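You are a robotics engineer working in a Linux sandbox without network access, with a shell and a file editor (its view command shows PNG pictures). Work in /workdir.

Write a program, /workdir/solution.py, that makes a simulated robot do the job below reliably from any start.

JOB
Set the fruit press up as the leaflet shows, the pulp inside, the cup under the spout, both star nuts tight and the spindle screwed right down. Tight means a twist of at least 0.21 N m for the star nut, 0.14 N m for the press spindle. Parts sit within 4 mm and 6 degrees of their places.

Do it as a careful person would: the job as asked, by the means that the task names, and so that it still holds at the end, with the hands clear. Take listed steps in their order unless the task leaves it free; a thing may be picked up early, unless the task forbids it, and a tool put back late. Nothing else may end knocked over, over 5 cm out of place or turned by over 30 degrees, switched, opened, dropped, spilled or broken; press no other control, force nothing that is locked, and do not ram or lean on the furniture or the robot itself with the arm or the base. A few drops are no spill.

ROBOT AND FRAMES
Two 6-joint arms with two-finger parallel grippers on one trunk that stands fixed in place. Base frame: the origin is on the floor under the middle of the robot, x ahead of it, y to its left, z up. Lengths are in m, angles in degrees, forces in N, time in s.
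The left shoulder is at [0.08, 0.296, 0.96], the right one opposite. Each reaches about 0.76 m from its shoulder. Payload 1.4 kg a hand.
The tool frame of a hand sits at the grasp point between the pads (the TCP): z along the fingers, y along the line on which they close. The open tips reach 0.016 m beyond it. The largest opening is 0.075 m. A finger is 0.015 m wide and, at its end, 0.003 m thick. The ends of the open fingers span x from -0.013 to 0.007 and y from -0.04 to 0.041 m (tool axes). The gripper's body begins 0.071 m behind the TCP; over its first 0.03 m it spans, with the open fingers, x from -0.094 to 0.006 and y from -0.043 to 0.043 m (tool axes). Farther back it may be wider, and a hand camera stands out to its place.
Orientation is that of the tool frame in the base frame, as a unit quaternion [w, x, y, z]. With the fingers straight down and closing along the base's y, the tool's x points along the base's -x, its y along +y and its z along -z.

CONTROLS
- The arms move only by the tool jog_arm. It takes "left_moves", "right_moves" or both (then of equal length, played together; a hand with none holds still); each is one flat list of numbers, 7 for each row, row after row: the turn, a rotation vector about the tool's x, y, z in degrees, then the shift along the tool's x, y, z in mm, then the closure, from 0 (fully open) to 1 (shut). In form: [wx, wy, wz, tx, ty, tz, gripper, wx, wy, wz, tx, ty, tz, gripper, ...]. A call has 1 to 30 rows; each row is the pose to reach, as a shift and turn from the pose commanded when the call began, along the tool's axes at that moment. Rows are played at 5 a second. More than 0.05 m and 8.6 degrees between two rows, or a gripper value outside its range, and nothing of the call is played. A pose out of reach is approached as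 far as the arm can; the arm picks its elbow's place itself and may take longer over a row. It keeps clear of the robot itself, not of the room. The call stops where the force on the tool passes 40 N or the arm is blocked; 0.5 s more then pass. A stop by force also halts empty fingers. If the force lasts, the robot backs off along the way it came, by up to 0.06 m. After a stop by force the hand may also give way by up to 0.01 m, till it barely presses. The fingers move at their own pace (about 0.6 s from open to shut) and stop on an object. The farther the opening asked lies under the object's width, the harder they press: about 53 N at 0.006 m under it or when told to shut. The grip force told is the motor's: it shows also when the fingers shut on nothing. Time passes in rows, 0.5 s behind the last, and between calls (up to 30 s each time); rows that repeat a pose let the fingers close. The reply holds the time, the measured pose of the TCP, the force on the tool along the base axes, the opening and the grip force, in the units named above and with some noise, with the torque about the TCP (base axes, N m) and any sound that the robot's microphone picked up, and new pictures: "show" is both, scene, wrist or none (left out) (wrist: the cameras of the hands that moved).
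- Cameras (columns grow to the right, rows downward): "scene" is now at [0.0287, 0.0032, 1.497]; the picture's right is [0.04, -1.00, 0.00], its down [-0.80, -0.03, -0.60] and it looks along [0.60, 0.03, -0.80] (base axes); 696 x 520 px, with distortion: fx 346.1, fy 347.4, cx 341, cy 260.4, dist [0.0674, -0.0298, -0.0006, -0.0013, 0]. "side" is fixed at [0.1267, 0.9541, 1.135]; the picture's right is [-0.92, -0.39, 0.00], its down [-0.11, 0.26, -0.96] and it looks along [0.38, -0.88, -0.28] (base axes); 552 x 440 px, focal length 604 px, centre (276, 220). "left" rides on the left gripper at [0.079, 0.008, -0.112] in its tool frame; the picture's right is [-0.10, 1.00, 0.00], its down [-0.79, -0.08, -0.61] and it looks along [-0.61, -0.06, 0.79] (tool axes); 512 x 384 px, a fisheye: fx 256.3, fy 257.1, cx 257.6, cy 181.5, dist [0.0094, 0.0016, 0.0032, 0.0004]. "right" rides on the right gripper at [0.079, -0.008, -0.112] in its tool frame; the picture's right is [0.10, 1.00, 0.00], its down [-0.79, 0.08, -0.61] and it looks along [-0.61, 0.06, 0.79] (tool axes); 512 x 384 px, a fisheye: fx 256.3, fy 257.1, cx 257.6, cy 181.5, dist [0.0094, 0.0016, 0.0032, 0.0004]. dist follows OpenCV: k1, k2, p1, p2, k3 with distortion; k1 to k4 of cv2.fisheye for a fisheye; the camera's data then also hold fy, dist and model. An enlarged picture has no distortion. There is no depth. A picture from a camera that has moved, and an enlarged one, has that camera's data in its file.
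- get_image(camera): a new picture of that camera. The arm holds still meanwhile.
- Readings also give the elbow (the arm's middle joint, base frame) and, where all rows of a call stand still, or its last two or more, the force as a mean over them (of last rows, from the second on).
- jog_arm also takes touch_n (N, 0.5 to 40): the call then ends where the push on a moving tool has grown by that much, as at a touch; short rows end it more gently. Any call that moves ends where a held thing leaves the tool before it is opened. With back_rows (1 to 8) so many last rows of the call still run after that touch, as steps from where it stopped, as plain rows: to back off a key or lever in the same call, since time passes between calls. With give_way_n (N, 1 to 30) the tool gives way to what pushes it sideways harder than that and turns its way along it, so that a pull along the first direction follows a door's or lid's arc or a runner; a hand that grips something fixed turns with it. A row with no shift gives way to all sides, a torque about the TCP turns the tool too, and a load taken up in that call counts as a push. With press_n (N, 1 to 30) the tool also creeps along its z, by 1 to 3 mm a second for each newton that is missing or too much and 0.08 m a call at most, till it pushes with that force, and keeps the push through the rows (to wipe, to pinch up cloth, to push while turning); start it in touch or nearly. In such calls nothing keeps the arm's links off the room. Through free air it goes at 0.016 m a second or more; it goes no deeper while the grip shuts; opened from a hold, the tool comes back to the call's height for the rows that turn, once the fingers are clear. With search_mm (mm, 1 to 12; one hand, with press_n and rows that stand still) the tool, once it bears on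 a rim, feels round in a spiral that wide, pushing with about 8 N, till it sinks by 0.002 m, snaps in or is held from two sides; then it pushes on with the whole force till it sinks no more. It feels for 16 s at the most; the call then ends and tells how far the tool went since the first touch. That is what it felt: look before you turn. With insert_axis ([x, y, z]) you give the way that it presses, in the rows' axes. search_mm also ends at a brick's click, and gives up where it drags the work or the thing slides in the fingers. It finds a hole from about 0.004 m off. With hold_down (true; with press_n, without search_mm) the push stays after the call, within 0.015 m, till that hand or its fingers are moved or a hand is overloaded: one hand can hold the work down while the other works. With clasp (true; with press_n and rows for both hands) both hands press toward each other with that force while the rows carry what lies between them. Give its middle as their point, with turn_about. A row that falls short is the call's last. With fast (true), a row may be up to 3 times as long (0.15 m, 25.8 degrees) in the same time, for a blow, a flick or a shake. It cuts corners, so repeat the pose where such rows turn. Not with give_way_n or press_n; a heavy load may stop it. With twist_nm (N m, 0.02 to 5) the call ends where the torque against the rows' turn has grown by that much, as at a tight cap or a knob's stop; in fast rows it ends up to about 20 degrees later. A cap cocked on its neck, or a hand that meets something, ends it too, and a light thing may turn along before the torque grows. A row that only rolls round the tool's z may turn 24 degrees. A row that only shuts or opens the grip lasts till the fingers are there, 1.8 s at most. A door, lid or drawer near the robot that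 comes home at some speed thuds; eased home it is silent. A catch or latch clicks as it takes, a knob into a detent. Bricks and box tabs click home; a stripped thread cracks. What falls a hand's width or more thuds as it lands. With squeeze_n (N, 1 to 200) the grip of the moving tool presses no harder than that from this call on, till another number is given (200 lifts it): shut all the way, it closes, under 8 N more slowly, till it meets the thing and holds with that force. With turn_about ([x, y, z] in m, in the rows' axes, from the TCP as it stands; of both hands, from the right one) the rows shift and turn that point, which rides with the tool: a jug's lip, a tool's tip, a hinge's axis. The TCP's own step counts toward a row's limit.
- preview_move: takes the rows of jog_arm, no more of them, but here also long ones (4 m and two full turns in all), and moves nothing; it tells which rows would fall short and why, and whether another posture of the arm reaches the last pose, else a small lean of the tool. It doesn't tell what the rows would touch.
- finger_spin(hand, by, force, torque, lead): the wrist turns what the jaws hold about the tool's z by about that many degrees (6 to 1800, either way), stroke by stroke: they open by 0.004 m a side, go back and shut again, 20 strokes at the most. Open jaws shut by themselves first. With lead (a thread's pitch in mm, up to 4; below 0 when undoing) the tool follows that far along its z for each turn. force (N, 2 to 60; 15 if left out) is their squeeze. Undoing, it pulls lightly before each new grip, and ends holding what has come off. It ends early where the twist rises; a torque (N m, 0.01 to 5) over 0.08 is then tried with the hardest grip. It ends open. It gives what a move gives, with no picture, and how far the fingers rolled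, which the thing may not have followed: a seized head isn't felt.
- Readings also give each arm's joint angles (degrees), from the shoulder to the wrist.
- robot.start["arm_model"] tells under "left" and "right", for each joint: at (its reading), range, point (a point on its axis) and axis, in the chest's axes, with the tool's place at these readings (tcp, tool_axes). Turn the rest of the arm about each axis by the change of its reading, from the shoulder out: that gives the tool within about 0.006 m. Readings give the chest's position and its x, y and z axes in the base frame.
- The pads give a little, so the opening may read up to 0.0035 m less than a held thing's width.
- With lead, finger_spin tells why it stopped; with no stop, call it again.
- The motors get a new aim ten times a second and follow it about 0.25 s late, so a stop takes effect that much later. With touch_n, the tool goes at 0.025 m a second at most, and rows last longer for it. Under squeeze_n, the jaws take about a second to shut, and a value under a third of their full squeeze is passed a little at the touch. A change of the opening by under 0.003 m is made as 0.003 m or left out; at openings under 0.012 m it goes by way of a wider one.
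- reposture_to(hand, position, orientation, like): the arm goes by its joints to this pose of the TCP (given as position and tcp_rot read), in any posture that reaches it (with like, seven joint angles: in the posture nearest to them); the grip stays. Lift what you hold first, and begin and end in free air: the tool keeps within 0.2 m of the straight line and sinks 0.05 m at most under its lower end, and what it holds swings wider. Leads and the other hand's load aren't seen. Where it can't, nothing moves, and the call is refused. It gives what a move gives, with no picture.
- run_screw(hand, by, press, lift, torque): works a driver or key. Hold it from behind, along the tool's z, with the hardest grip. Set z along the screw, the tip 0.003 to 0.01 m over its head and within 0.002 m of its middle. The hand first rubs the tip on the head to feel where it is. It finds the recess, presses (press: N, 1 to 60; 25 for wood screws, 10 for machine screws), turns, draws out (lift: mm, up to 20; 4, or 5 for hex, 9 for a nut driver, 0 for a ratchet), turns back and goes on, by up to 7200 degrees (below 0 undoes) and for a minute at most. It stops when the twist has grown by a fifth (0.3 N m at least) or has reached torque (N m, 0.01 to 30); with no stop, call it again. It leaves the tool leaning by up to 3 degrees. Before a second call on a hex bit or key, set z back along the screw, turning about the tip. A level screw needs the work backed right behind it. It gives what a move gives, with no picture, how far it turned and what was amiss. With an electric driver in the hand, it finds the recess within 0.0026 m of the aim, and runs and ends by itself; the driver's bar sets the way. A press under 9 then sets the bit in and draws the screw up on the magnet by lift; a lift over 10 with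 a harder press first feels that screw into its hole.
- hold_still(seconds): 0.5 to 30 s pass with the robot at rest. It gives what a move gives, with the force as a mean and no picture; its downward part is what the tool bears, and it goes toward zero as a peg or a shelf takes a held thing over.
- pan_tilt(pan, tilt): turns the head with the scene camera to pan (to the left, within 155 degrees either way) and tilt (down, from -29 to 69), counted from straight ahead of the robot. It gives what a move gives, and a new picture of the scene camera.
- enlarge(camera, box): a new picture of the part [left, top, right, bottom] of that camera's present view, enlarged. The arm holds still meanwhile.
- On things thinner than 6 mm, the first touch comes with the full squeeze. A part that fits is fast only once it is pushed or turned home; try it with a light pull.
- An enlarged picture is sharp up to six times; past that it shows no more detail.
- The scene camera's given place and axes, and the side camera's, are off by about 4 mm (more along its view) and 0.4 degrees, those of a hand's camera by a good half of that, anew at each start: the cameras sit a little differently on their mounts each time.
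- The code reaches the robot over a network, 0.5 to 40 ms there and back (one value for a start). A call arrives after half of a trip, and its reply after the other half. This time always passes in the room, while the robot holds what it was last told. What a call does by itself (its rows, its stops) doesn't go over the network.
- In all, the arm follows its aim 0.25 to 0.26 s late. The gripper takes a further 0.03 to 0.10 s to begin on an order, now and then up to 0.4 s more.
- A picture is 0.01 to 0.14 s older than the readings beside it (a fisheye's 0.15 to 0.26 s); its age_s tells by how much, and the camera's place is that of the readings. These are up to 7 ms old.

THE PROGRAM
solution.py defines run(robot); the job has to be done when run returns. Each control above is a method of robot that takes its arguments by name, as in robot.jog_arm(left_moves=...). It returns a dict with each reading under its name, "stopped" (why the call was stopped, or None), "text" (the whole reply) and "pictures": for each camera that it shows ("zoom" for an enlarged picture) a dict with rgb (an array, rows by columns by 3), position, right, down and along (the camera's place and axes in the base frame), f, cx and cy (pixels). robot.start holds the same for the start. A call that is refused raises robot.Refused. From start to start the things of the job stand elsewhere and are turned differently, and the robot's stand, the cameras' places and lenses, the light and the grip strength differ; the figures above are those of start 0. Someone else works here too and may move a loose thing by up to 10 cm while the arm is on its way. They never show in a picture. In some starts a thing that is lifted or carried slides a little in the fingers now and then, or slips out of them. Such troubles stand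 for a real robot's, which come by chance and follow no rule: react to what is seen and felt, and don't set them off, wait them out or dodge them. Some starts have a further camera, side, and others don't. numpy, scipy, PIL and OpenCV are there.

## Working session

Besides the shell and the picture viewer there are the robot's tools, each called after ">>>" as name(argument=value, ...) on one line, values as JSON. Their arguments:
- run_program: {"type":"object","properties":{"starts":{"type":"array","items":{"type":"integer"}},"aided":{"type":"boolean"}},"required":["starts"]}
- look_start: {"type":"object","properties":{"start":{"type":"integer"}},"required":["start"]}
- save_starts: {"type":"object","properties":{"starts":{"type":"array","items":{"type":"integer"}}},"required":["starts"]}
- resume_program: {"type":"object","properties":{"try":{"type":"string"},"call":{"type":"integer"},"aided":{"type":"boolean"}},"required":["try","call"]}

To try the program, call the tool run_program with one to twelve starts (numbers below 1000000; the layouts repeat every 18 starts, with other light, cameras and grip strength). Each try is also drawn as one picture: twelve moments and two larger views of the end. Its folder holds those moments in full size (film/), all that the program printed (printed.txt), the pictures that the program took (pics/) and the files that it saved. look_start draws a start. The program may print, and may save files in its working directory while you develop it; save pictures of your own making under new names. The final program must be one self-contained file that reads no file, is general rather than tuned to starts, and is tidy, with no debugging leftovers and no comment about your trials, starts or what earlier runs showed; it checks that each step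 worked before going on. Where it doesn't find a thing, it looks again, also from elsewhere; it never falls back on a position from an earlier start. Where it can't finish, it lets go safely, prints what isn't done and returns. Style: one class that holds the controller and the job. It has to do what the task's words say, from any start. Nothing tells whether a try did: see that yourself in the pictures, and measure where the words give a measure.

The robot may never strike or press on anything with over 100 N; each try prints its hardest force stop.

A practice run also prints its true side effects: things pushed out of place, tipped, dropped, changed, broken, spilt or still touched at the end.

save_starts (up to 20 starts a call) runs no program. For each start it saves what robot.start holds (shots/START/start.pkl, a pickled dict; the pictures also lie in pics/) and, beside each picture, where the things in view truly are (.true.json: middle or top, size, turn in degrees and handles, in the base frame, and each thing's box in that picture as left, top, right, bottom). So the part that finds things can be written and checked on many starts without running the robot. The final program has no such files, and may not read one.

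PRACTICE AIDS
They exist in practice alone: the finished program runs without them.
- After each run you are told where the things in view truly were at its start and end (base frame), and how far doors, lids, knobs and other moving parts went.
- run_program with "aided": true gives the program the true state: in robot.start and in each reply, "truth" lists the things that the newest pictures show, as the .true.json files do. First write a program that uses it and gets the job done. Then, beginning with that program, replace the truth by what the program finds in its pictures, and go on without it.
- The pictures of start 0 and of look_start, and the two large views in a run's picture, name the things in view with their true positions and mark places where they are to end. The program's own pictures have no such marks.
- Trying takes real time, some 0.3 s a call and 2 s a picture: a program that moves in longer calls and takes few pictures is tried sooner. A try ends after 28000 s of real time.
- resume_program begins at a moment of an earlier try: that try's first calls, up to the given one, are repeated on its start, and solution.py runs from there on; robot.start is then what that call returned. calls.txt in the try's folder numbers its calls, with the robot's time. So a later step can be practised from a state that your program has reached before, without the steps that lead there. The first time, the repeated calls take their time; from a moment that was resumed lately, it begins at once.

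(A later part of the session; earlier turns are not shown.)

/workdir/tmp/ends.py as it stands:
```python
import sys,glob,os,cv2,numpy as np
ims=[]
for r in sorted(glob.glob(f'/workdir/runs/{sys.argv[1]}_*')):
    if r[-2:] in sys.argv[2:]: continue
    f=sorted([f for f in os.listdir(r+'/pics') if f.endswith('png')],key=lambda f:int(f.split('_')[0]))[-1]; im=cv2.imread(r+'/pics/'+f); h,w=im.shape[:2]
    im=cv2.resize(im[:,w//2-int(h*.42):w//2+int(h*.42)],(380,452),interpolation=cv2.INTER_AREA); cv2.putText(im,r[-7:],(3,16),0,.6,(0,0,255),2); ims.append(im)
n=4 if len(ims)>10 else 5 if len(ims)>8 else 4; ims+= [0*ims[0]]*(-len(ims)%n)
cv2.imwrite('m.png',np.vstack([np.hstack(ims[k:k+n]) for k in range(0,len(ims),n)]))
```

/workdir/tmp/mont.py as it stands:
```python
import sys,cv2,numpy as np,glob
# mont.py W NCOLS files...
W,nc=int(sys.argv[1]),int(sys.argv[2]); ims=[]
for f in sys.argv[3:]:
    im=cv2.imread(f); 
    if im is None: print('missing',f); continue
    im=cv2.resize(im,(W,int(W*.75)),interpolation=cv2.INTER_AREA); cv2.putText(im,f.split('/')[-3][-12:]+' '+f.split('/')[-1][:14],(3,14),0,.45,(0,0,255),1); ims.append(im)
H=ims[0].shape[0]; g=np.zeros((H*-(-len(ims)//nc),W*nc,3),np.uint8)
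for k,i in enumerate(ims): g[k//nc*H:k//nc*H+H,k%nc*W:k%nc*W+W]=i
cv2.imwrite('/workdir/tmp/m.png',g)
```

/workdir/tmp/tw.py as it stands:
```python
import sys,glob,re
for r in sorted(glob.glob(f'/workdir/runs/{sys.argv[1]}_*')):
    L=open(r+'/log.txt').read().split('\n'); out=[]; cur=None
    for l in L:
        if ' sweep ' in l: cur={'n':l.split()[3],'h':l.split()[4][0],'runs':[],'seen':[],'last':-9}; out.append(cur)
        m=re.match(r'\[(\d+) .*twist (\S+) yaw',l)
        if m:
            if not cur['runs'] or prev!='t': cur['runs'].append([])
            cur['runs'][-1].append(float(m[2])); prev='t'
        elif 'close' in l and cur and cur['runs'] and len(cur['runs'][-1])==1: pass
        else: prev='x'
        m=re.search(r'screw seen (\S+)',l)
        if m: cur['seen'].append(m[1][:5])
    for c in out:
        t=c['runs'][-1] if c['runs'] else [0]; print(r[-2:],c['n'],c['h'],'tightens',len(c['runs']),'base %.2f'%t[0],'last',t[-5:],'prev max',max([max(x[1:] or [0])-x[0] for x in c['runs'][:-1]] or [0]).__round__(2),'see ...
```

>>> run_program(starts=[66,71,36,55,56,43,50,52,61,68,73,70])

```text
start 66: the program ran to its end; ended at 2715 s after 1377 calls; force stops 0; side effects: none; picture: runs/042_start66/film.png
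truly, at the start (base frame, m): press base middle [0.428, 0.038, 0.838], turned -89.0 degrees; oak stave middle [0.306, 0.35, 0.791], turned -87.0 degrees; oak stave middle [0.307, 0.314, 0.791], turned -87.0 degrees; oak stave middle [0.309, 0.278, 0.791], turned -87.0 degrees; oak stave middle [0.311, 0.242, 0.791], turned -87.0 degrees; oak stave middle [0.313, 0.206, 0.791], turned -87.0 degrees; oak stave middle [0.358, 0.353, 0.791], turned -87.0 degrees; oak stave middle [0.359, 0.317, 0.791], turned -87.0 degrees; oak stave middle [0.361, 0.281, 0.791], turned -87.0 degrees; oak stave middle [0.363, 0.245, 0.791], turned -87.0 degrees; oak stave middle [0.365, 0.209, 0.791], turned -87.0 degrees; strainer dish middle [0.357, -0.321, 0.749], turned 106.0 degrees; apple pulp parcel middle [0.459, 0.226, 0.767], turned -105.0 degrees; top hoop middle [0.501, -0.153, 0.748], turned -96.0 degrees; pressing plate middle [0.345, -0.155, 0.757], turned -96.0 degrees; cross beam middle [0.23, -0.214, 0.752], turned 87.0 degrees
truly, at the end (base frame, m): press base middle [0.428, 0.038, 0.838], turned -89.0 degrees; oak stave middle [0.487, 0.081, 0.837], turned 145.0 degrees; oak stave middle [0.427, 0.079, 0.837], turned 37.0 degrees; oak stave middle [0.459, -0.011, 0.837], turned -179.0 degrees; oak stave middle [0.457, 0.09, 0.837], turned -179.0 degrees; oak stave middle [0.507, 0.024, 0.837], turned -107.0 degrees; oak stave middle [0.429, -0.003, 0.837], turned 145.0 degrees; oak stave middle [0.41, 0.053, 0.837], turned 73.0 degrees; oak stave middle [0.41, 0.023, 0.837], turned -71.0 degrees; oak stave middle [0.506, 0.056, 0.837], turned -70.0 degrees; oak stave middle [0.489, -0.001, 0.837], turned -143.0 degrees; strainer dish middle [0.459, 0.04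, 0.801], turned 39.0 degrees; apple pulp parcel middle [0.46, 0.04, 0.823], turned 156.0 degrees; top hoop middle [0.458, 0.039, 0.878], turned -78.0 degrees; pressing plate middle [0.457, 0.038, 0.867], turned -37.0 degrees; cross beam middle [0.458, 0.039, 0.92], turned 91.0 degrees
Trying again: the strainer slipped out of the fingers.
Trying again: the nut1 is not where it was.
Trying again: the spindle slipped out of the fingers.
The press is set up.

start 71: the program ran to its end; ended at 2378 s after 1133 calls; force stops 0; side effects: none; picture: runs/042_start71/film.png
truly, at the start (base frame, m): press base middle [0.436, -0.061, 0.838], turned -94.0 degrees; oak stave middle [0.353, 0.257, 0.791], turned -114.0 degrees; oak stave middle [0.338, 0.224, 0.791], turned -114.0 degrees; oak stave middle [0.323, 0.191, 0.791], turned -114.0 degrees; oak stave middle [0.308, 0.158, 0.791], turned -114.0 degrees; oak stave middle [0.293, 0.125, 0.791], turned -114.0 degrees; oak stave middle [0.4, 0.235, 0.791], turned -114.0 degrees; oak stave middle [0.385, 0.202, 0.791], turned -114.0 degrees; oak stave middle [0.37, 0.17, 0.791], turned -114.0 degrees; oak stave middle [0.355, 0.137, 0.791], turned -114.0 degrees; oak stave middle [0.341, 0.104, 0.791], turned -114.0 degrees; strainer dish middle [0.413, -0.423, 0.749], turned 78.0 degrees; apple pulp parcel middle [0.602, 0.292, 0.767], turned -160.0 degrees; top hoop middle [0.538, -0.267, 0.748], turned -93.0 degrees; pressing plate middle [0.393, -0.24, 0.757], turned -84.0 degrees; cross beam middle [0.303, -0.358, 0.752], turned -96.0 degrees
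truly, at the end (base frame, m): press base middle [0.436, -0.061, 0.838], turned -94.0 degrees; oak stave middle [0.498, -0.024, 0.837], turned 141.0 degrees; oak stave middle [0.42, -0.044, 0.837], turned 68.0 degrees; oak stave middle [0.435, -0.101, 0.837], turned 140.0 degrees; oak stave middle [0.513, -0.082, 0.837], turned -112.0 degrees; oak stave middle [0.469, -0.012, 0.837], turned 177.0 degrees; oak stave middle [0.418, -0.075, 0.837], turned 104.0 degrees; oak stave middle [0.514, -0.05, 0.837], turned 104.0 degrees; oak stave middle [0.439, -0.02, 0.837], turned -148.0 degrees; oak stave middle [0.493, -0.105, 0.837], turned -148.0 degrees; oak stave middle [0.463, -0.113, 0.837], turned 176.0 degrees; strainer dish middle [0.465, -0.064, 0.801], turned 116.0 degrees; apple pulp parcel middle [0.468, -0.063, 0.823], turned -164.0 degrees; top hoop middle [0.469, -0.061, 0.878], turned -63.0 degrees; pressing plate middle [0.468, -0.063, 0.867], turned -66.0 degrees; cross beam middle [0.466, -0.064, 0.92], turned 86.0 degrees
The press is set up.

start 36: the program ran to its end; ended at 3213 s after 1597 calls; force stops 0; side effects: none; picture: runs/042_start36/film.png
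truly, at the start (base frame, m): press base middle [0.566, 0.052, 0.838], turned 90.0 degrees; oak stave middle [0.458, 0.413, 0.791], turned -107.0 degrees; oak stave middle [0.447, 0.379, 0.791], turned -107.0 degrees; oak stave middle [0.436, 0.344, 0.791], turned -107.0 degrees; oak stave middle [0.425, 0.31, 0.791], turned -107.0 degrees; oak stave middle [0.415, 0.276, 0.791], turned -107.0 degrees; oak stave middle [0.507, 0.398, 0.791], turned -107.0 degrees; oak stave middle [0.496, 0.363, 0.791], turned -107.0 degrees; oak stave middle [0.486, 0.329, 0.791], turned -107.0 degrees; oak stave middle [0.475, 0.294, 0.791], turned -107.0 degrees; oak stave middle [0.464, 0.26, 0.791], turned -107.0 degrees; strainer dish middle [0.505, -0.325, 0.749], turned 101.0 degrees; apple pulp parcel middle [0.682, 0.289, 0.767], turned -139.0 degrees; top hoop middle [0.636, -0.14, 0.748], turned -93.0 degrees; pressing plate middle [0.498, -0.188, 0.757], turned 93.0 degrees; cross beam middle [0.406, -0.149, 0.752], turned -92.0 degrees
truly, at the end (base frame, m): press base middle [0.53, 0.037, 0.838], turned 72.0 degrees; oak stave middle [0.543, 0.017, 0.837], turned -125.0 degrees; oak stave middle [0.517, -0.001, 0.837], turned -162.0 degrees; oak stave middle [0.486, -0.002, 0.837], turned 162.0 degrees; oak stave middle [0.518, 0.094, 0.837], turned 162.0 degrees; oak stave middle [0.543, 0.076, 0.837], turned 126.0 degrees; oak stave middle [0.451, 0.047, 0.837], turned 90.0 degrees; oak stave middle [0.461, 0.017, 0.837], turned 126.0 degrees; oak stave middle [0.552, 0.047, 0.837], turned -90.0 degrees; oak stave middle [0.486, 0.095, 0.837], turned -162.0 degrees; oak stave middle [0.461, 0.076, 0.837], turned 54.0 degrees; strainer dish middle [0.502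, 0.047, 0.801], turned 141.0 degrees; apple pulp parcel middle [0.504, 0.047, 0.823], turned -158.0 degrees; top hoop middle [0.501, 0.047, 0.878], turned -113.0 degrees; pressing plate middle [0.5, 0.045, 0.867], turned 90.0 degrees; cross beam middle [0.501, 0.047, 0.92], turned -108.0 degrees
Trying again: the press is not where it was.
Trying again: the press is not where it was.
The press is set up.

start 55: the program ran to its end; ended at 2648 s after 1359 calls; force stops 1, the hardest at 40 N; side effects: none; picture: runs/042_start55/film.png
truly, at the start (base frame, m): press base middle [0.461, -0.003, 0.838], turned 179.0 degrees; oak stave middle [0.31, 0.294, 0.791], turned -76.0 degrees; oak stave middle [0.319, 0.259, 0.791], turned -76.0 degrees; oak stave middle [0.328, 0.224, 0.791], turned -76.0 degrees; oak stave middle [0.337, 0.189, 0.791], turned -76.0 degrees; oak stave middle [0.346, 0.154, 0.791], turned -76.0 degrees; oak stave middle [0.361, 0.307, 0.791], turned -76.0 degrees; oak stave middle [0.37, 0.272, 0.791], turned -76.0 degrees; oak stave middle [0.378, 0.237, 0.791], turned -76.0 degrees; oak stave middle [0.387, 0.202, 0.791], turned -76.0 degrees; oak stave middle [0.396, 0.167, 0.791], turned -76.0 degrees; strainer dish middle [0.355, -0.339, 0.749], turned -86.0 degrees; apple pulp parcel middle [0.504, 0.179, 0.767], turned -25.0 degrees; top hoop middle [0.568, -0.262, 0.748], turned -142.0 degrees; pressing plate middle [0.354, -0.217, 0.757], turned -86.0 degrees; cross beam middle [0.246, -0.162, 0.752], turned 89.0 degrees
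truly, at the end (base frame, m): press base middle [0.461, -0.003, 0.838], turned 178.0 degrees; oak stave middle [0.418, -0.062, 0.837], turned -56.0 degrees; oak stave middle [0.474, -0.082, 0.837], turned -164.0 degrees; oak stave middle [0.409, -0.031, 0.837], turned -92.0 degrees; oak stave middle [0.51, -0.034, 0.837], turned -91.0 degrees; oak stave middle [0.5, -0.064, 0.837], turned -128.0 degrees; oak stave middle [0.42, -0.002, 0.837], turned 52.0 degrees; oak stave middle [0.501, -0.005, 0.837], turned -56.0 degrees; oak stave middle [0.443, -0.081, 0.837], turned -20.0 degrees; oak stave middle [0.477, 0.015, 0.837], turned -20.0 degrees; oak stave middle [0.446, 0.015, 0.837], turned 16.0 degrees; strainer dish middle [0.46, -0.034, 0.801], turned -58.0 degrees; apple pulp parcel middle [0.46, -0.032, 0.823], turned -12.0 degrees; top hoop middle [0.459, -0.033, 0.878], turned -105.0 degrees; pressing plate middle [0.459, -0.035, 0.867], turned -118.0 degrees; cross beam middle [0.46, -0.034, 0.92], turned -2.0 degrees
Trying again: the cup is not where it was.
The press is set up.

start 56: the program ran to its end; ended at 3455 s after 1855 calls; force stops 0; side effects: none; picture: runs/042_start56/film.png
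truly, at the start (base frame, m): press base middle [0.475, -0.05, 0.838], turned -90.0 degrees; oak stave middle [0.335, 0.259, 0.791], turned -91.0 degrees; oak stave middle [0.334, 0.223, 0.791], turned -91.0 degrees; oak stave middle [0.334, 0.187, 0.791], turned -91.0 degrees; oak stave middle [0.333, 0.151, 0.791], turned -91.0 degrees; oak stave middle [0.333, 0.115, 0.791], turned -91.0 degrees; oak stave middle [0.387, 0.258, 0.791], turned -91.0 degrees; oak stave middle [0.386, 0.222, 0.791], turned -91.0 degrees; oak stave middle [0.386, 0.186, 0.791], turned -91.0 degrees; oak stave middle [0.385, 0.15, 0.791], turned -91.0 degrees; oak stave middle [0.385, 0.114, 0.791], turned -91.0 degrees; strainer dish middle [0.738, -0.41, 0.749], turned 106.0 degrees; apple pulp parcel middle [0.473, 0.36, 0.767], turned 60.0 degrees; top hoop middle [0.606, -0.261, 0.748], turned -89.0 degrees; pressing plate middle [0.456, -0.251, 0.757], turned -69.0 degrees; cross beam middle [0.354, -0.285, 0.752], turned -89.0 degrees
truly, at the end (base frame, m): press base middle [0.475, -0.05, 0.838], turned -90.0 degrees; oak stave middle [0.475, -0.009, 0.837], turned -145.0 degrees; oak stave middle [0.475, -0.091, 0.837], turned -36.0 degrees; oak stave middle [0.535, -0.009, 0.837], turned -36.0 degrees; oak stave middle [0.505, 0.001, 0.837], turned -180.0 degrees; oak stave middle [0.534, -0.091, 0.837], turned -144.0 degrees; oak stave middle [0.457, -0.035, 0.837], turned -108.0 degrees; oak stave middle [0.457, -0.066, 0.837], turned -72.0 degrees; oak stave middle [0.505, -0.101, 0.837], turned 180.0 degrees; oak stave middle [0.553, -0.035, 0.837], turned -72.0 degrees; oak stave middle [0.553, -0.065, 0.837], turned -108.0 degrees; strainer dish middle [0.505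, -0.05, 0.801], turned 152.0 degrees; apple pulp parcel middle [0.507, -0.048, 0.823], turned 44.0 degrees; top hoop middle [0.505, -0.05, 0.878], turned -58.0 degrees; pressing plate middle [0.504, -0.051, 0.867], turned -46.0 degrees; cross beam middle [0.505, -0.049, 0.92], turned 90.0 degrees
Trying again: the beam is not where it was.
The press is set up.

start 43: the program ran to its end; ended at 2937 s after 1476 calls; force stops 0; side effects: none; picture: runs/042_start43/film.png
truly, at the start (base frame, m): press base middle [0.48, -0.101, 0.838], turned -89.0 degrees; oak stave middle [0.361, 0.206, 0.791], turned -77.0 degrees; oak stave middle [0.369, 0.171, 0.791], turned -77.0 degrees; oak stave middle [0.377, 0.136, 0.791], turned -77.0 degrees; oak stave middle [0.386, 0.101, 0.791], turned -77.0 degrees; oak stave middle [0.394, 0.066, 0.791], turned -77.0 degrees; oak stave middle [0.412, 0.218, 0.791], turned -77.0 degrees; oak stave middle [0.42, 0.183, 0.791], turned -77.0 degrees; oak stave middle [0.428, 0.148, 0.791], turned -77.0 degrees; oak stave middle [0.436, 0.113, 0.791], turned -77.0 degrees; oak stave middle [0.444, 0.078, 0.791], turned -77.0 degrees; strainer dish middle [0.509, -0.432, 0.749], turned -82.0 degrees; apple pulp parcel middle [0.565, 0.283, 0.767], turned 102.0 degrees; top hoop middle [0.593, -0.3, 0.748], turned -84.0 degrees; pressing plate middle [0.441, -0.283, 0.757], turned 84.0 degrees; cross beam middle [0.35, -0.34, 0.752], turned -91.0 degrees
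truly, at the end (base frame, m): press base middle [0.48, -0.101, 0.838], turned -90.0 degrees; oak stave middle [0.51, -0.05, 0.837], turned 0.0 degrees; oak stave middle [0.51, -0.151, 0.837], turned -179.0 degrees; oak stave middle [0.54, -0.141, 0.837], turned -144.0 degrees; oak stave middle [0.539, -0.06, 0.837], turned -36.0 degrees; oak stave middle [0.558, -0.116, 0.837], turned -107.0 degrees; oak stave middle [0.481, -0.142, 0.837], turned -36.0 degrees; oak stave middle [0.462, -0.117, 0.837], turned -71.0 degrees; oak stave middle [0.48, -0.06, 0.837], turned -145.0 degrees; oak stave middle [0.462, -0.085, 0.837], turned -108.0 degrees; oak stave middle [0.557, -0.085, 0.837], turned -71.0 degrees; strainer dish middle [0.51, -0.101, 0.801], turned -55.0 degrees; apple pulp parcel middle [0.511, -0.1, 0.823], turned 102.0 degrees; top hoop middle [0.51, -0.101, 0.878], turned -70.0 degrees; pressing plate middle [0.508, -0.102, 0.867], turned 99.0 degrees; cross beam middle [0.51, -0.101, 0.92], turned -90.0 degrees
The press is set up.

start 50: the program ran to its end; ended at 2544 s after 1282 calls; force stops 0; side effects: none; picture: runs/042_start50/film.png
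truly, at the start (base frame, m): press base middle [0.475, -0.1, 0.838], turned -90.0 degrees; oak stave middle [0.373, 0.202, 0.791], turned -91.0 degrees; oak stave middle [0.373, 0.166, 0.791], turned -91.0 degrees; oak stave middle [0.372, 0.13, 0.791], turned -91.0 degrees; oak stave middle [0.372, 0.094, 0.791], turned -91.0 degrees; oak stave middle [0.371, 0.058, 0.791], turned -91.0 degrees; oak stave middle [0.425, 0.201, 0.791], turned -91.0 degrees; oak stave middle [0.425, 0.165, 0.791], turned -91.0 degrees; oak stave middle [0.424, 0.129, 0.791], turned -91.0 degrees; oak stave middle [0.424, 0.093, 0.791], turned -91.0 degrees; oak stave middle [0.423, 0.057, 0.791], turned -91.0 degrees; strainer dish middle [0.446, -0.526, 0.749], turned 53.0 degrees; apple pulp parcel middle [0.403, 0.298, 0.767], turned -124.0 degrees; top hoop middle [0.582, -0.295, 0.748], turned -86.0 degrees; pressing plate middle [0.434, -0.314, 0.757], turned -82.0 degrees; cross beam middle [0.336, -0.339, 0.752], turned -89.0 degrees
truly, at the end (base frame, m): press base middle [0.475, -0.1, 0.838], turned -90.0 degrees; oak stave middle [0.505, -0.151, 0.837], turned 180.0 degrees; oak stave middle [0.505, -0.049, 0.837], turned -180.0 degrees; oak stave middle [0.535, -0.14, 0.837], turned -144.0 degrees; oak stave middle [0.553, -0.115, 0.837], turned -108.0 degrees; oak stave middle [0.535, -0.059, 0.837], turned -36.0 degrees; oak stave middle [0.457, -0.116, 0.837], turned -72.0 degrees; oak stave middle [0.457, -0.084, 0.837], turned -108.0 degrees; oak stave middle [0.475, -0.059, 0.837], turned -144.0 degrees; oak stave middle [0.475, -0.141, 0.837], turned 145.0 degrees; oak stave middle [0.553, -0.085, 0.837], turned -72.0 degrees; strainer dish middle [0.505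, -0.099, 0.801], turned 94.0 degrees; apple pulp parcel middle [0.506, -0.099, 0.823], turned -66.0 degrees; top hoop middle [0.504, -0.1, 0.878], turned -75.0 degrees; pressing plate middle [0.503, -0.101, 0.867], turned -46.0 degrees; cross beam middle [0.504, -0.1, 0.92], turned 90.0 degrees
Trying again: the plate has caught on something.
The press is set up.

start 52: the program ran to its end; ended at 3742 s after 2026 calls; force stops 0; side effects: none; picture: runs/042_start52/film.png
truly, at the start (base frame, m): press base middle [0.517, -0.084, 0.838], turned -89.0 degrees; oak stave middle [0.334, 0.232, 0.791], turned -68.0 degrees; oak stave middle [0.347, 0.199, 0.791], turned -68.0 degrees; oak stave middle [0.361, 0.166, 0.791], turned -68.0 degrees; oak stave middle [0.375, 0.132, 0.791], turned -68.0 degrees; oak stave middle [0.388, 0.099, 0.791], turned -68.0 degrees; oak stave middle [0.382, 0.252, 0.791], turned -68.0 degrees; oak stave middle [0.396, 0.219, 0.791], turned -68.0 degrees; oak stave middle [0.409, 0.185, 0.791], turned -68.0 degrees; oak stave middle [0.423, 0.152, 0.791], turned -68.0 degrees; oak stave middle [0.436, 0.119, 0.791], turned -68.0 degrees; strainer dish middle [0.659, -0.494, 0.749], turned -5.0 degrees; apple pulp parcel middle [0.536, 0.096, 0.767], turned 163.0 degrees; top hoop middle [0.604, -0.309, 0.748], turned -101.0 degrees; pressing plate middle [0.459, -0.281, 0.757], turned 8.0 degrees; cross beam middle [0.315, -0.422, 0.752], turned 85.0 degrees
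truly, at the end (base frame, m): press base middle [0.516, -0.084, 0.838], turned -89.0 degrees; oak stave middle [0.516, -0.043, 0.837], turned -144.0 degrees; oak stave middle [0.547, -0.134, 0.837], turned -179.0 degrees; oak stave middle [0.577, -0.124, 0.837], turned -143.0 degrees; oak stave middle [0.576, -0.043, 0.837], turned -36.0 degrees; oak stave middle [0.594, -0.098, 0.837], turned -107.0 degrees; oak stave middle [0.546, -0.034, 0.837], turned 1.0 degrees; oak stave middle [0.517, -0.125, 0.837], turned -35.0 degrees; oak stave middle [0.498, -0.1, 0.837], turned -71.0 degrees; oak stave middle [0.498, -0.069, 0.837], turned -108.0 degrees; oak stave middle [0.594, -0.068, 0.837], turned -72.0 degrees; strainer dish middle [0.547, -0.083, 0.801], turned 27.0 degrees; apple pulp parcel middle [0.554, -0.082, 0.823], turned 146.0 degrees; top hoop middle [0.545, -0.083, 0.878], turned -86.0 degrees; pressing plate middle [0.544, -0.084, 0.867], turned 15.0 degrees; cross beam middle [0.546, -0.084, 0.92], turned 91.0 degrees
Trying again: the parcel is not seen in its place.
The press is set up.

start 61: the program ran to its end; ended at 3042 s after 1622 calls; force stops 0; side effects: none; picture: runs/042_start61/film.png
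truly, at the start (base frame, m): press base middle [0.48, -0.101, 0.838], turned -89.0 degrees; oak stave middle [0.361, 0.206, 0.791], turned -77.0 degrees; oak stave middle [0.369, 0.171, 0.791], turned -77.0 degrees; oak stave middle [0.377, 0.136, 0.791], turned -77.0 degrees; oak stave middle [0.385, 0.101, 0.791], turned -77.0 degrees; oak stave middle [0.394, 0.066, 0.791], turned -77.0 degrees; oak stave middle [0.412, 0.218, 0.791], turned -77.0 degrees; oak stave middle [0.42, 0.183, 0.791], turned -77.0 degrees; oak stave middle [0.428, 0.148, 0.791], turned -77.0 degrees; oak stave middle [0.436, 0.113, 0.791], turned -77.0 degrees; oak stave middle [0.444, 0.078, 0.791], turned -77.0 degrees; strainer dish middle [0.509, -0.432, 0.749], turned -82.0 degrees; apple pulp parcel middle [0.565, 0.283, 0.767], turned 102.0 degrees; top hoop middle [0.593, -0.3, 0.748], turned -84.0 degrees; pressing plate middle [0.441, -0.282, 0.757], turned 84.0 degrees; cross beam middle [0.35, -0.34, 0.752], turned -91.0 degrees
truly, at the end (base frame, m): press base middle [0.48, -0.101, 0.838], turned -89.0 degrees; oak stave middle [0.51, -0.05, 0.837], turned 1.0 degrees; oak stave middle [0.511, -0.151, 0.837], turned -179.0 degrees; oak stave middle [0.54, -0.141, 0.837], turned -143.0 degrees; oak stave middle [0.54, -0.059, 0.837], turned -35.0 degrees; oak stave middle [0.558, -0.115, 0.837], turned -107.0 degrees; oak stave middle [0.481, -0.142, 0.837], turned -35.0 degrees; oak stave middle [0.462, -0.117, 0.837], turned -71.0 degrees; oak stave middle [0.48, -0.06, 0.837], turned -143.0 degrees; oak stave middle [0.462, -0.085, 0.837], turned -107.0 degrees; oak stave middle [0.558, -0.084, 0.837], turned -71.0 degrees; strainer dish middle [0.51, -0.101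, 0.801], turned -52.0 degrees; apple pulp parcel middle [0.511, -0.099, 0.823], turned 103.0 degrees; top hoop middle [0.51, -0.1, 0.878], turned -49.0 degrees; pressing plate middle [0.508, -0.101, 0.867], turned 100.0 degrees; cross beam middle [0.509, -0.1, 0.92], turned -89.0 degrees
The press is set up.

start 68: the program ran to its end; ended at 3176 s after 1744 calls; force stops 0; side effects: none; picture: runs/042_start68/film.png
truly, at the start (base frame, m): press base middle [0.475, -0.1, 0.838], turned -90.0 degrees; oak stave middle [0.373, 0.202, 0.791], turned -91.0 degrees; oak stave middle [0.373, 0.166, 0.791], turned -91.0 degrees; oak stave middle [0.372, 0.13, 0.791], turned -91.0 degrees; oak stave middle [0.372, 0.094, 0.791], turned -91.0 degrees; oak stave middle [0.371, 0.058, 0.791], turned -91.0 degrees; oak stave middle [0.425, 0.201, 0.791], turned -91.0 degrees; oak stave middle [0.425, 0.165, 0.791], turned -91.0 degrees; oak stave middle [0.424, 0.129, 0.791], turned -91.0 degrees; oak stave middle [0.424, 0.093, 0.791], turned -91.0 degrees; oak stave middle [0.423, 0.057, 0.791], turned -91.0 degrees; strainer dish middle [0.445, -0.526, 0.749], turned 53.0 degrees; apple pulp parcel middle [0.403, 0.298, 0.767], turned -124.0 degrees; top hoop middle [0.582, -0.296, 0.748], turned -86.0 degrees; pressing plate middle [0.434, -0.314, 0.757], turned -82.0 degrees; cross beam middle [0.336, -0.339, 0.752], turned -89.0 degrees
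truly, at the end (base frame, m): press base middle [0.474, -0.1, 0.838], turned -90.0 degrees; oak stave middle [0.504, -0.151, 0.837], turned 180.0 degrees; oak stave middle [0.505, -0.05, 0.837], turned 180.0 degrees; oak stave middle [0.534, -0.141, 0.837], turned -144.0 degrees; oak stave middle [0.552, -0.116, 0.837], turned -108.0 degrees; oak stave middle [0.534, -0.06, 0.837], turned -36.0 degrees; oak stave middle [0.456, -0.116, 0.837], turned -72.0 degrees; oak stave middle [0.456, -0.084, 0.837], turned -108.0 degrees; oak stave middle [0.475, -0.059, 0.837], turned -144.0 degrees; oak stave middle [0.475, -0.141, 0.837], turned 144.0 degrees; oak stave middle [0.552, -0.085, 0.837], turned -72.0 degrees; strainer dish middle [0.504, -0.1, 0.801], turned 94.0 degrees; apple pulp parcel middle [0.505, -0.101, 0.823], turned -64.0 degrees; top hoop middle [0.504, -0.1, 0.878], turned -70.0 degrees; pressing plate middle [0.502, -0.101, 0.867], turned -52.0 degrees; cross beam middle [0.504, -0.101, 0.92], turned 90.0 degrees
The press is set up.

start 73: the program ran to its end; ended at 2472 s after 1209 calls; force stops 0; side effects: none; picture: runs/042_start73/film.png
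truly, at the start (base frame, m): press base middle [0.461, -0.003, 0.838], turned 179.0 degrees; oak stave middle [0.31, 0.294, 0.791], turned -76.0 degrees; oak stave middle [0.319, 0.259, 0.791], turned -76.0 degrees; oak stave middle [0.328, 0.224, 0.791], turned -76.0 degrees; oak stave middle [0.337, 0.189, 0.791], turned -76.0 degrees; oak stave middle [0.346, 0.154, 0.791], turned -76.0 degrees; oak stave middle [0.361, 0.307, 0.791], turned -76.0 degrees; oak stave middle [0.37, 0.272, 0.791], turned -76.0 degrees; oak stave middle [0.378, 0.237, 0.791], turned -76.0 degrees; oak stave middle [0.387, 0.202, 0.791], turned -76.0 degrees; oak stave middle [0.396, 0.167, 0.791], turned -76.0 degrees; strainer dish middle [0.355, -0.339, 0.749], turned -86.0 degrees; apple pulp parcel middle [0.504, 0.179, 0.767], turned -25.0 degrees; top hoop middle [0.568, -0.262, 0.748], turned -142.0 degrees; pressing plate middle [0.354, -0.217, 0.757], turned -86.0 degrees; cross beam middle [0.246, -0.162, 0.752], turned 89.0 degrees
truly, at the end (base frame, m): press base middle [0.461, -0.003, 0.838], turned 178.0 degrees; oak stave middle [0.418, -0.062, 0.837], turned -56.0 degrees; oak stave middle [0.474, -0.082, 0.837], turned -163.0 degrees; oak stave middle [0.41, -0.032, 0.837], turned -92.0 degrees; oak stave middle [0.51, -0.034, 0.837], turned -92.0 degrees; oak stave middle [0.5, -0.064, 0.837], turned -127.0 degrees; oak stave middle [0.42, -0.002, 0.837], turned 52.0 degrees; oak stave middle [0.477, 0.015, 0.837], turned -20.0 degrees; oak stave middle [0.443, -0.081, 0.837], turned -20.0 degrees; oak stave middle [0.502, -0.005, 0.837], turned -55.0 degrees; oak stave middle [0.446, 0.016, 0.837], turned 16.0 degrees; strainer dish middle [0.459, -0.033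, 0.801], turned -57.0 degrees; apple pulp parcel middle [0.461, -0.032, 0.823], turned -10.0 degrees; top hoop middle [0.46, -0.033, 0.878], turned -114.0 degrees; pressing plate middle [0.459, -0.034, 0.867], turned 36.0 degrees; cross beam middle [0.46, -0.033, 0.92], turned -2.0 degrees
Trying again: the press is not where it was.
Trying again: the plate has caught on something.
The press is set up.

start 70: the program ran to its end; ended at 3685 s after 2015 calls; force stops 0; side effects: none; picture: runs/042_start70/film.png
truly, at the start (base frame, m): press base middle [0.517, -0.084, 0.838], turned -89.0 degrees; oak stave middle [0.334, 0.232, 0.791], turned -68.0 degrees; oak stave middle [0.348, 0.199, 0.791], turned -68.0 degrees; oak stave middle [0.361, 0.166, 0.791], turned -68.0 degrees; oak stave middle [0.375, 0.132, 0.791], turned -68.0 degrees; oak stave middle [0.388, 0.099, 0.791], turned -68.0 degrees; oak stave middle [0.382, 0.252, 0.791], turned -68.0 degrees; oak stave middle [0.396, 0.218, 0.791], turned -68.0 degrees; oak stave middle [0.409, 0.185, 0.791], turned -68.0 degrees; oak stave middle [0.423, 0.152, 0.791], turned -68.0 degrees; oak stave middle [0.436, 0.118, 0.791], turned -68.0 degrees; strainer dish middle [0.659, -0.494, 0.749], turned -5.0 degrees; apple pulp parcel middle [0.536, 0.096, 0.767], turned 163.0 degrees; top hoop middle [0.604, -0.309, 0.748], turned -101.0 degrees; pressing plate middle [0.459, -0.281, 0.757], turned 8.0 degrees; cross beam middle [0.315, -0.422, 0.752], turned 85.0 degrees
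truly, at the end (base frame, m): press base middle [0.517, -0.084, 0.838], turned -89.0 degrees; oak stave middle [0.516, -0.043, 0.837], turned -143.0 degrees; oak stave middle [0.547, -0.134, 0.837], turned -179.0 degrees; oak stave middle [0.577, -0.124, 0.837], turned -143.0 degrees; oak stave middle [0.576, -0.043, 0.837], turned -35.0 degrees; oak stave middle [0.595, -0.098, 0.837], turned -107.0 degrees; oak stave middle [0.546, -0.033, 0.837], turned 1.0 degrees; oak stave middle [0.517, -0.125, 0.837], turned -35.0 degrees; oak stave middle [0.498, -0.1, 0.837], turned -71.0 degrees; oak stave middle [0.498, -0.069, 0.837], turned -107.0 degrees; oak stave middle [0.594, -0.068, 0.837], turned -71.0 degrees; strainer dish middle [0.547, -0.084, 0.801], turned 28.0 degrees; apple pulp parcel middle [0.554, -0.084, 0.823], turned 140.0 degrees; top hoop middle [0.546, -0.084, 0.878], turned -74.0 degrees; pressing plate middle [0.545, -0.085, 0.867], turned 21.0 degrees; cross beam middle [0.546, -0.083, 0.92], turned 91.0 degrees
Trying again: the nut0 does not get tight.
The press is set up.
```

```bash
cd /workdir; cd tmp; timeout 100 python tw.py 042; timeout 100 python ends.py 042
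```

```text
36 nut0 l tightens 18 base 0.15 last [0.45, 0.46, 0.42, 0.51, 0.49] prev max 0.09 seen ['183.6']
36 nut1 r tightens 1 base 0.20 last [0.5, 0.48, 0.49, 0.37, 0.62] prev max 0 seen ['184.0']
36 spindle l tightens 7 base 0.18 last [0.41, 0.41, 0.38, 0.41, 0.5] prev max 0.08 seen ['135.6']
43 nut0 r tightens 15 base 0.12 last [0.42, 0.45, 0.42, 0.44, 0.51] prev max 0.09 seen ['183.5']
43 nut1 l tightens 12 base 0.18 last [0.45, 0.47, 0.48, 0.56, 0.58] prev max 0.1 seen ['183.8']
43 spindle r tightens 1 base 0.20 last [0.2, 1.04] prev max 0 seen ['135.8']
50 nut0 r tightens 11 base 0.18 last [0.52, 0.5, 0.53, 0.51, 0.59] prev max 0.08 seen ['184.1']
50 nut1 r tightens 4 base 0.19 last [0.43, 0.52, 0.48, 0.55, 0.56] prev max 0.1 seen ['184.2']
50 spindle r tightens 1 base 0.20 last [0.37, 0.41, 0.39, 0.4, 0.56] prev max 0 seen ['136.0']
52 nut0 r tightens 31 base 0.18 last [0.48, 0.52, 0.48, 0.55, 0.55] prev max 0.13 seen ['183.8']
52 nut1 l tightens 18 base 0.18 last [0.52, 0.5, 0.48, 0.54, 0.53] prev max 0.09 seen ['183.6']
52 spindle r tightens 7 base 0.18 last [0.18, 1.38] prev max 0.06 seen ['135.8']
55 nut0 r tightens 5 base 0.05 last [0.34, 0.33, 0.39, 0.48, 0.46] prev max 0.08 seen ['183.9']
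55 nut1 r tightens 4 base 0.11 last [0.11, 0.5, 0.52] prev max 0.05 seen ['184.0']
55 spindle r tightens 11 base 0.15 last [0.36, 0.38, 0.37, 0.44, 0.4] prev max 0.09 seen ['136.1']
56 nut0 r tightens 16 base 0.15 last [0.48, 0.48, 0.43, 0.49, 0.54] prev max 0.09 seen ['183.4']
56 nut1 l tightens 20 base 0.20 last [0.46, 0.53, 0.5, 0.56, 0.58] prev max 0.11 seen ['183.9']
56 spindle r tightens 11 base 0.17 last [0.41, 0.4, 0.44, 0.43, 0.68] prev max 0.11 seen ['135.9']
61 nut0 r tightens 8 base 0.15 last [0.44, 0.46, 0.45, 0.47, 0.57] prev max 0.1 seen ['183.7']
61 nut1 l tightens 27 base 0.13 last [0.39, 0.42, 0.44, 0.51, 0.55] prev max 0.13 seen ['183.8']
61 spindle r tightens 2 base 0.14 last [0.34, 0.36, 0.4, 0.36, 0.47] prev max 0.05 seen ['135.8']
66 nut0 r tightens 2 base 0.17 last [0.46, 0.5, 0.53, 0.51, 0.57] prev max 0.07 seen ['184.4']
66 nut1 l tightens 6 base 0.12 last [0.43, 0.44, 0.45, 0.5, 0.48] prev max 0.09 seen ['183.7']
66 spindle l tightens 9 base 0.21 last [0.42, 0.4, 0.37, 0.52, 0.96] prev max 0.12 seen ['135.7']
68 nut0 r tightens 22 base 0.15 last [0.46, 0.49, 0.45, 0.49, 0.55] prev max 0.12 seen ['183.8']
68 nut1 r tightens 10 base 0.20 last [0.51, 0.5, 0.5, 0.54, 0.56] prev max 0.1 seen ['184.2']
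68 spindle r tightens 10 base 0.19 last [0.41, 0.42, 0.4, 0.37, 0.65] prev max 0.08 seen ['135.5']
70 nut0 r tightens 32 base 0.19 last [0.22, 0.22, 0.19, 0.18, 0.21] prev max 0.11 seen ['184.0']
70 nut0 r tightens 5 base 0.15 last [0.46, 0.42, 0.52, 0.47, 0.55] prev max 0.12 seen ['183.5']
70 nut1 l tightens 14 base 0.19 last [0.49, 0.54, 0.51, 0.56, 0.58] prev max 0.07 seen ['183.2']
70 spindle r tightens 7 base 0.21 last [0.4, 0.4, 0.35, 0.42, 0.87] prev max 0.09 seen ['136.1']
71 nut0 r tightens 2 base 0.13 last [0.46, 0.45, 0.47, 0.48, 0.51] prev max 0.06 seen ['184.0']
71 nut1 l tightens 6 base 0.18 last [0.52, 0.49, 0.51, 0.51, 0.57] prev max 0.07 seen ['183.4']
71 spindle r tightens 3 base 0.15 last [0.42, 0.4, 0.38, 0.42, 0.7] prev max 0.09 seen ['135.6']
73 nut0 r tightens 4 base 0.08 last [0.43, 0.4, 0.36, 0.5, 0.45] prev max 0.08 seen ['183.8']
73 nut1 r tightens 2 base 0.18 last [0.52, 0.52, 0.51, 0.54, 0.56] prev max 0.07 seen ['184.3']
73 spindle r tightens 2 base 0.14 last [0.38, 0.38, 0.37, 0.41, 0.62] prev max 0.03 seen ['136.0']
```

```bash
cd /workdir && for s in 52 70; do echo == $s; awk '/CHOOSE parcel/{p=1} /CHECKPOINT 02/{if(p){print; exit}} p' runs/042_start$s/log.txt | grep -v fix_aim | cut -c1-150; done
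```

```text
== 52
[140 254s] CHOOSE parcel -> seat right tilt 42 w 59 drop 3 via (0, 0, 35) effort 1.4 at 537.6 97.4
[145 266s]   measure parcel 0.96/0.96 -1.7 1.0 0.0 0.0 -0.0 -0.0
[145 266s]   looked 
[146 267s]   glide -1.3 0.1 -12.9 err 1.9 0.9 1.7 0.1 -0.2 0.0 F 1.0 0.1 2.8 
[147 269s]   settle True 1 1.9 0.9 1.8 0.1 -0.2 0.0 -> -0.2 -0.1 0.3 -0.1 0.4 0.3
[148 271s]   glide 0.2 0.2 -29.4 err 1.5 1.2 1.7 0.2 -0.0 0.1 F 1.4 1.1 3.3 
[149 273s]   settle True 1 1.5 1.2 1.7 0.2 -0.0 0.1 -> -0.2 -0.2 -0.1 0.2 0.4 -0.3
[150 275s]   close 1 gap 59.1 6.4
[156 288s]   measure parcel 0.95/0.83 -0.4 0.2 2.2 -0.0 1.8 -0.0
[156 288s]   held 1.3 0.7 1.5 0.8 2.1 0.8 
[160 293s]   base right True share 0.64 moved 0.4 0.4 0.3 0.0 -0.0 -0.0 | base 0.3 0.1 -0.3 0.0
[160 293s]   measure parcel 0.92/0.81 -0.9 0.0 0.1 -0.0 1.1 0.0
[160 293s]   held 1.1 0.6 1.4 0.8 1.9 0.8 
[162 297s]   glide -2.3 -0.5 -15.3 err 1.1 1.5 2.0 0.3 -0.5 0.0 F 0.2 -0.6 2.3 
[164 299s]   rest 2 -0.0 -0.0 0.1 -0.0 0.2 -0.1 q 27.9 37.6 96.8 4.0 -16.7 23.1
[165 299s]   base right True share 0.44 moved -0.1 0.4 0.1 0.0 -0.0 0.0 | base 0.1 0.1 -0.1 0.0
[165 299s]   measure parcel 0.83/0.65 -0.1 -0.1 0.0 -0.0 -0.0 -0.0
[165 299s]   measure parcel 1.00/0.72 -6.5 -0.1 -1.8 -0.5 11.8 0.2
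[165 299s]   held 2.3 0.6 2.1 1.1 3.6 1.0 
[168 305s]   settle True 3 -5.9 1.4 -0.3 -0.1 11.4 0.3 -> -0.1 0.8 1.0 -0.3 0.6 -2.2
[172 309s]   base right True share 0.50 moved 0.2 -0.6 0.1 -0.0 -0.0 -0.0 | base -0.1 -0.1 0.3 -0.0
[172 309s]   measure parcel 1.00/0.85 1.0 0.8 4.3 -0.7 1.4 -0.0
[172 309s]   sight right parcel True
[172 309s] SITS parcel False 1.0 0.8 4.3 target
PRINT Trying again: the parcel is not seen in its place. 
[178 321s]   base scene True share 0.86 moved -0.1 -0.1 -0.0 -0.0 0.0 -0.0 | base -0.0 0.2 -0.0 -0.0
[180 323s]   base scene True share 0.85 moved -0.0 -0.0 -0.0 -0.0 0.0 -0.0 | base 0.0 0.1 0.0 -0.0
[181 323s]   measure parcel 0.94/0.94 2.0 2.0 3.8 -1.0 0.9 -0.0
[181 323s]   sight scene parcel True
[182 323s]   measure parcel 0.00/0.00 0.0 0.0 0.0 0.0 -0.0 0.0
[182 323s]   measure parcel 0.30/0.30 -5.9 17.7 -0.0 -0.0 -0.0 -0.0
[182 323s]   measure parcel 0.32/0.32 -7.0 18.6 -0.0 -0.0 -0.0 0.0
[182 323s]   sight scene parcel False
[193 335s]   rest 2 0.0 -0.1 0.2 -0.4 0.0 0.0 q 29.8 35.3 60.7 69.2 -1.6 -90.5
[194 335s]   measure parcel 0.98/0.98 3.3 -0.7 1.1 0.7 3.1 0.0
[194 335s]   sight right parcel True
[194 335s] inspect parcel 549.6 -82.4 True 552.9 -83.1 793.6
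[194 335s] FOUND parcel 552.9 -83.1 793.6 lean 3
[194 335s] CHECKPOINT 02 cpu 50
== 70
[90 179s] CHOOSE parcel -> seat right tilt 42 w 59 drop 3 via (0, 0, 35) effort 1.3 at 538.3 94.8
[95 192s]   rest 2 0.0 -0.1 0.4 -0.2 -0.1 0.0 q 42.8 60.4 56.1 24.8 -16.3 24.6
[96 192s]   measure parcel 0.96/0.96 -2.5 1.0 -0.4 0.0 -0.0 -0.0
[96 192s]   looked 
[97 193s]   glide -2.4 -0.7 -12.8 err -1.5 0.1 -0.6 0.1 0.1 -0.1 F -2.0 -2.2 3.9 
[98 196s]   glide 1.5 -0.1 -28.4 err -1.3 -1.4 -2.4 -0.2 0.4 -0.1 F -2.7 -2.2 3.1 
[99 197s]   settle True 1 -1.4 -1.4 -2.4 -0.2 0.4 -0.1 -> 0.7 -1.0 0.2 -0.4 -0.5 -0.5
[100 200s]   close 1 gap 59.1 6.2
[105 207s]   measure parcel 0.86/0.77 0.2 0.1 2.4 -0.6 1.9 -0.1
[105 207s]   held 1.2 0.6 1.5 0.8 2.0 0.8 
[110 217s]   base right True share 0.64 moved 0.2 -0.2 0.3 0.0 -0.0 0.0 | base -0.0 -0.0 -0.0 -0.0
[110 217s]   measure parcel 0.95/0.83 -0.3 -0.1 0.1 -0.0 0.2 -0.0
[110 217s]   held 1.1 0.5 1.4 0.8 1.8 0.8 
[112 221s]   glide -0.4 -0.7 -14.8 err 2.2 0.7 2.3 0.0 -0.4 -0.1 F 0.5 0.5 1.9 
[114 222s]   base right True share 0.50 moved -0.1 -0.2 -0.1 0.0 -0.0 0.0 | base -0.1 -0.1 0.1 -0.0
[114 222s]   measure parcel 0.75/0.62 -0.3 -0.0 0.0 -0.0 0.3 0.0
[114 222s]   measure parcel 0.92/0.70 -7.5 -0.0 -1.8 -0.1 13.4 0.0
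[114 222s]   held 2.1 0.6 2.1 1.1 3.6 1.0 
[117 227s]   settle True 3 -5.2 0.7 0.3 -0.1 13.0 -0.1 -> -0.8 -0.5 -0.3 0.1 0.6 -5.1
[121 231s]   base right True share 0.52 moved -0.1 0.5 0.1 0.1 -0.0 0.0 | base 0.0 0.0 -0.2 0.0
[121 231s]   measure parcel 1.00/0.82 0.2 -0.5 -0.6 0.3 0.0 -0.0
[121 231s]   sight right parcel True
[121 231s] SITS parcel True 0.2 -0.5 -0.6 target
[121 231s] CHECKPOINT 02 cpu 43
```

```bash
cd /workdir/tmp && cp m.png ends042.png && R=../runs/042_start70/fit; S=../runs/042_start52/fit; timeout 60 python mont.py 400 4 $R/0105.jpg $R/0110.jpg $R/0114.jpg $R/0121.jpg $S/0160.jpg $S/0165.jpg $S/0172.jpg $S/0194.jpg
```

```text
(no output)
```

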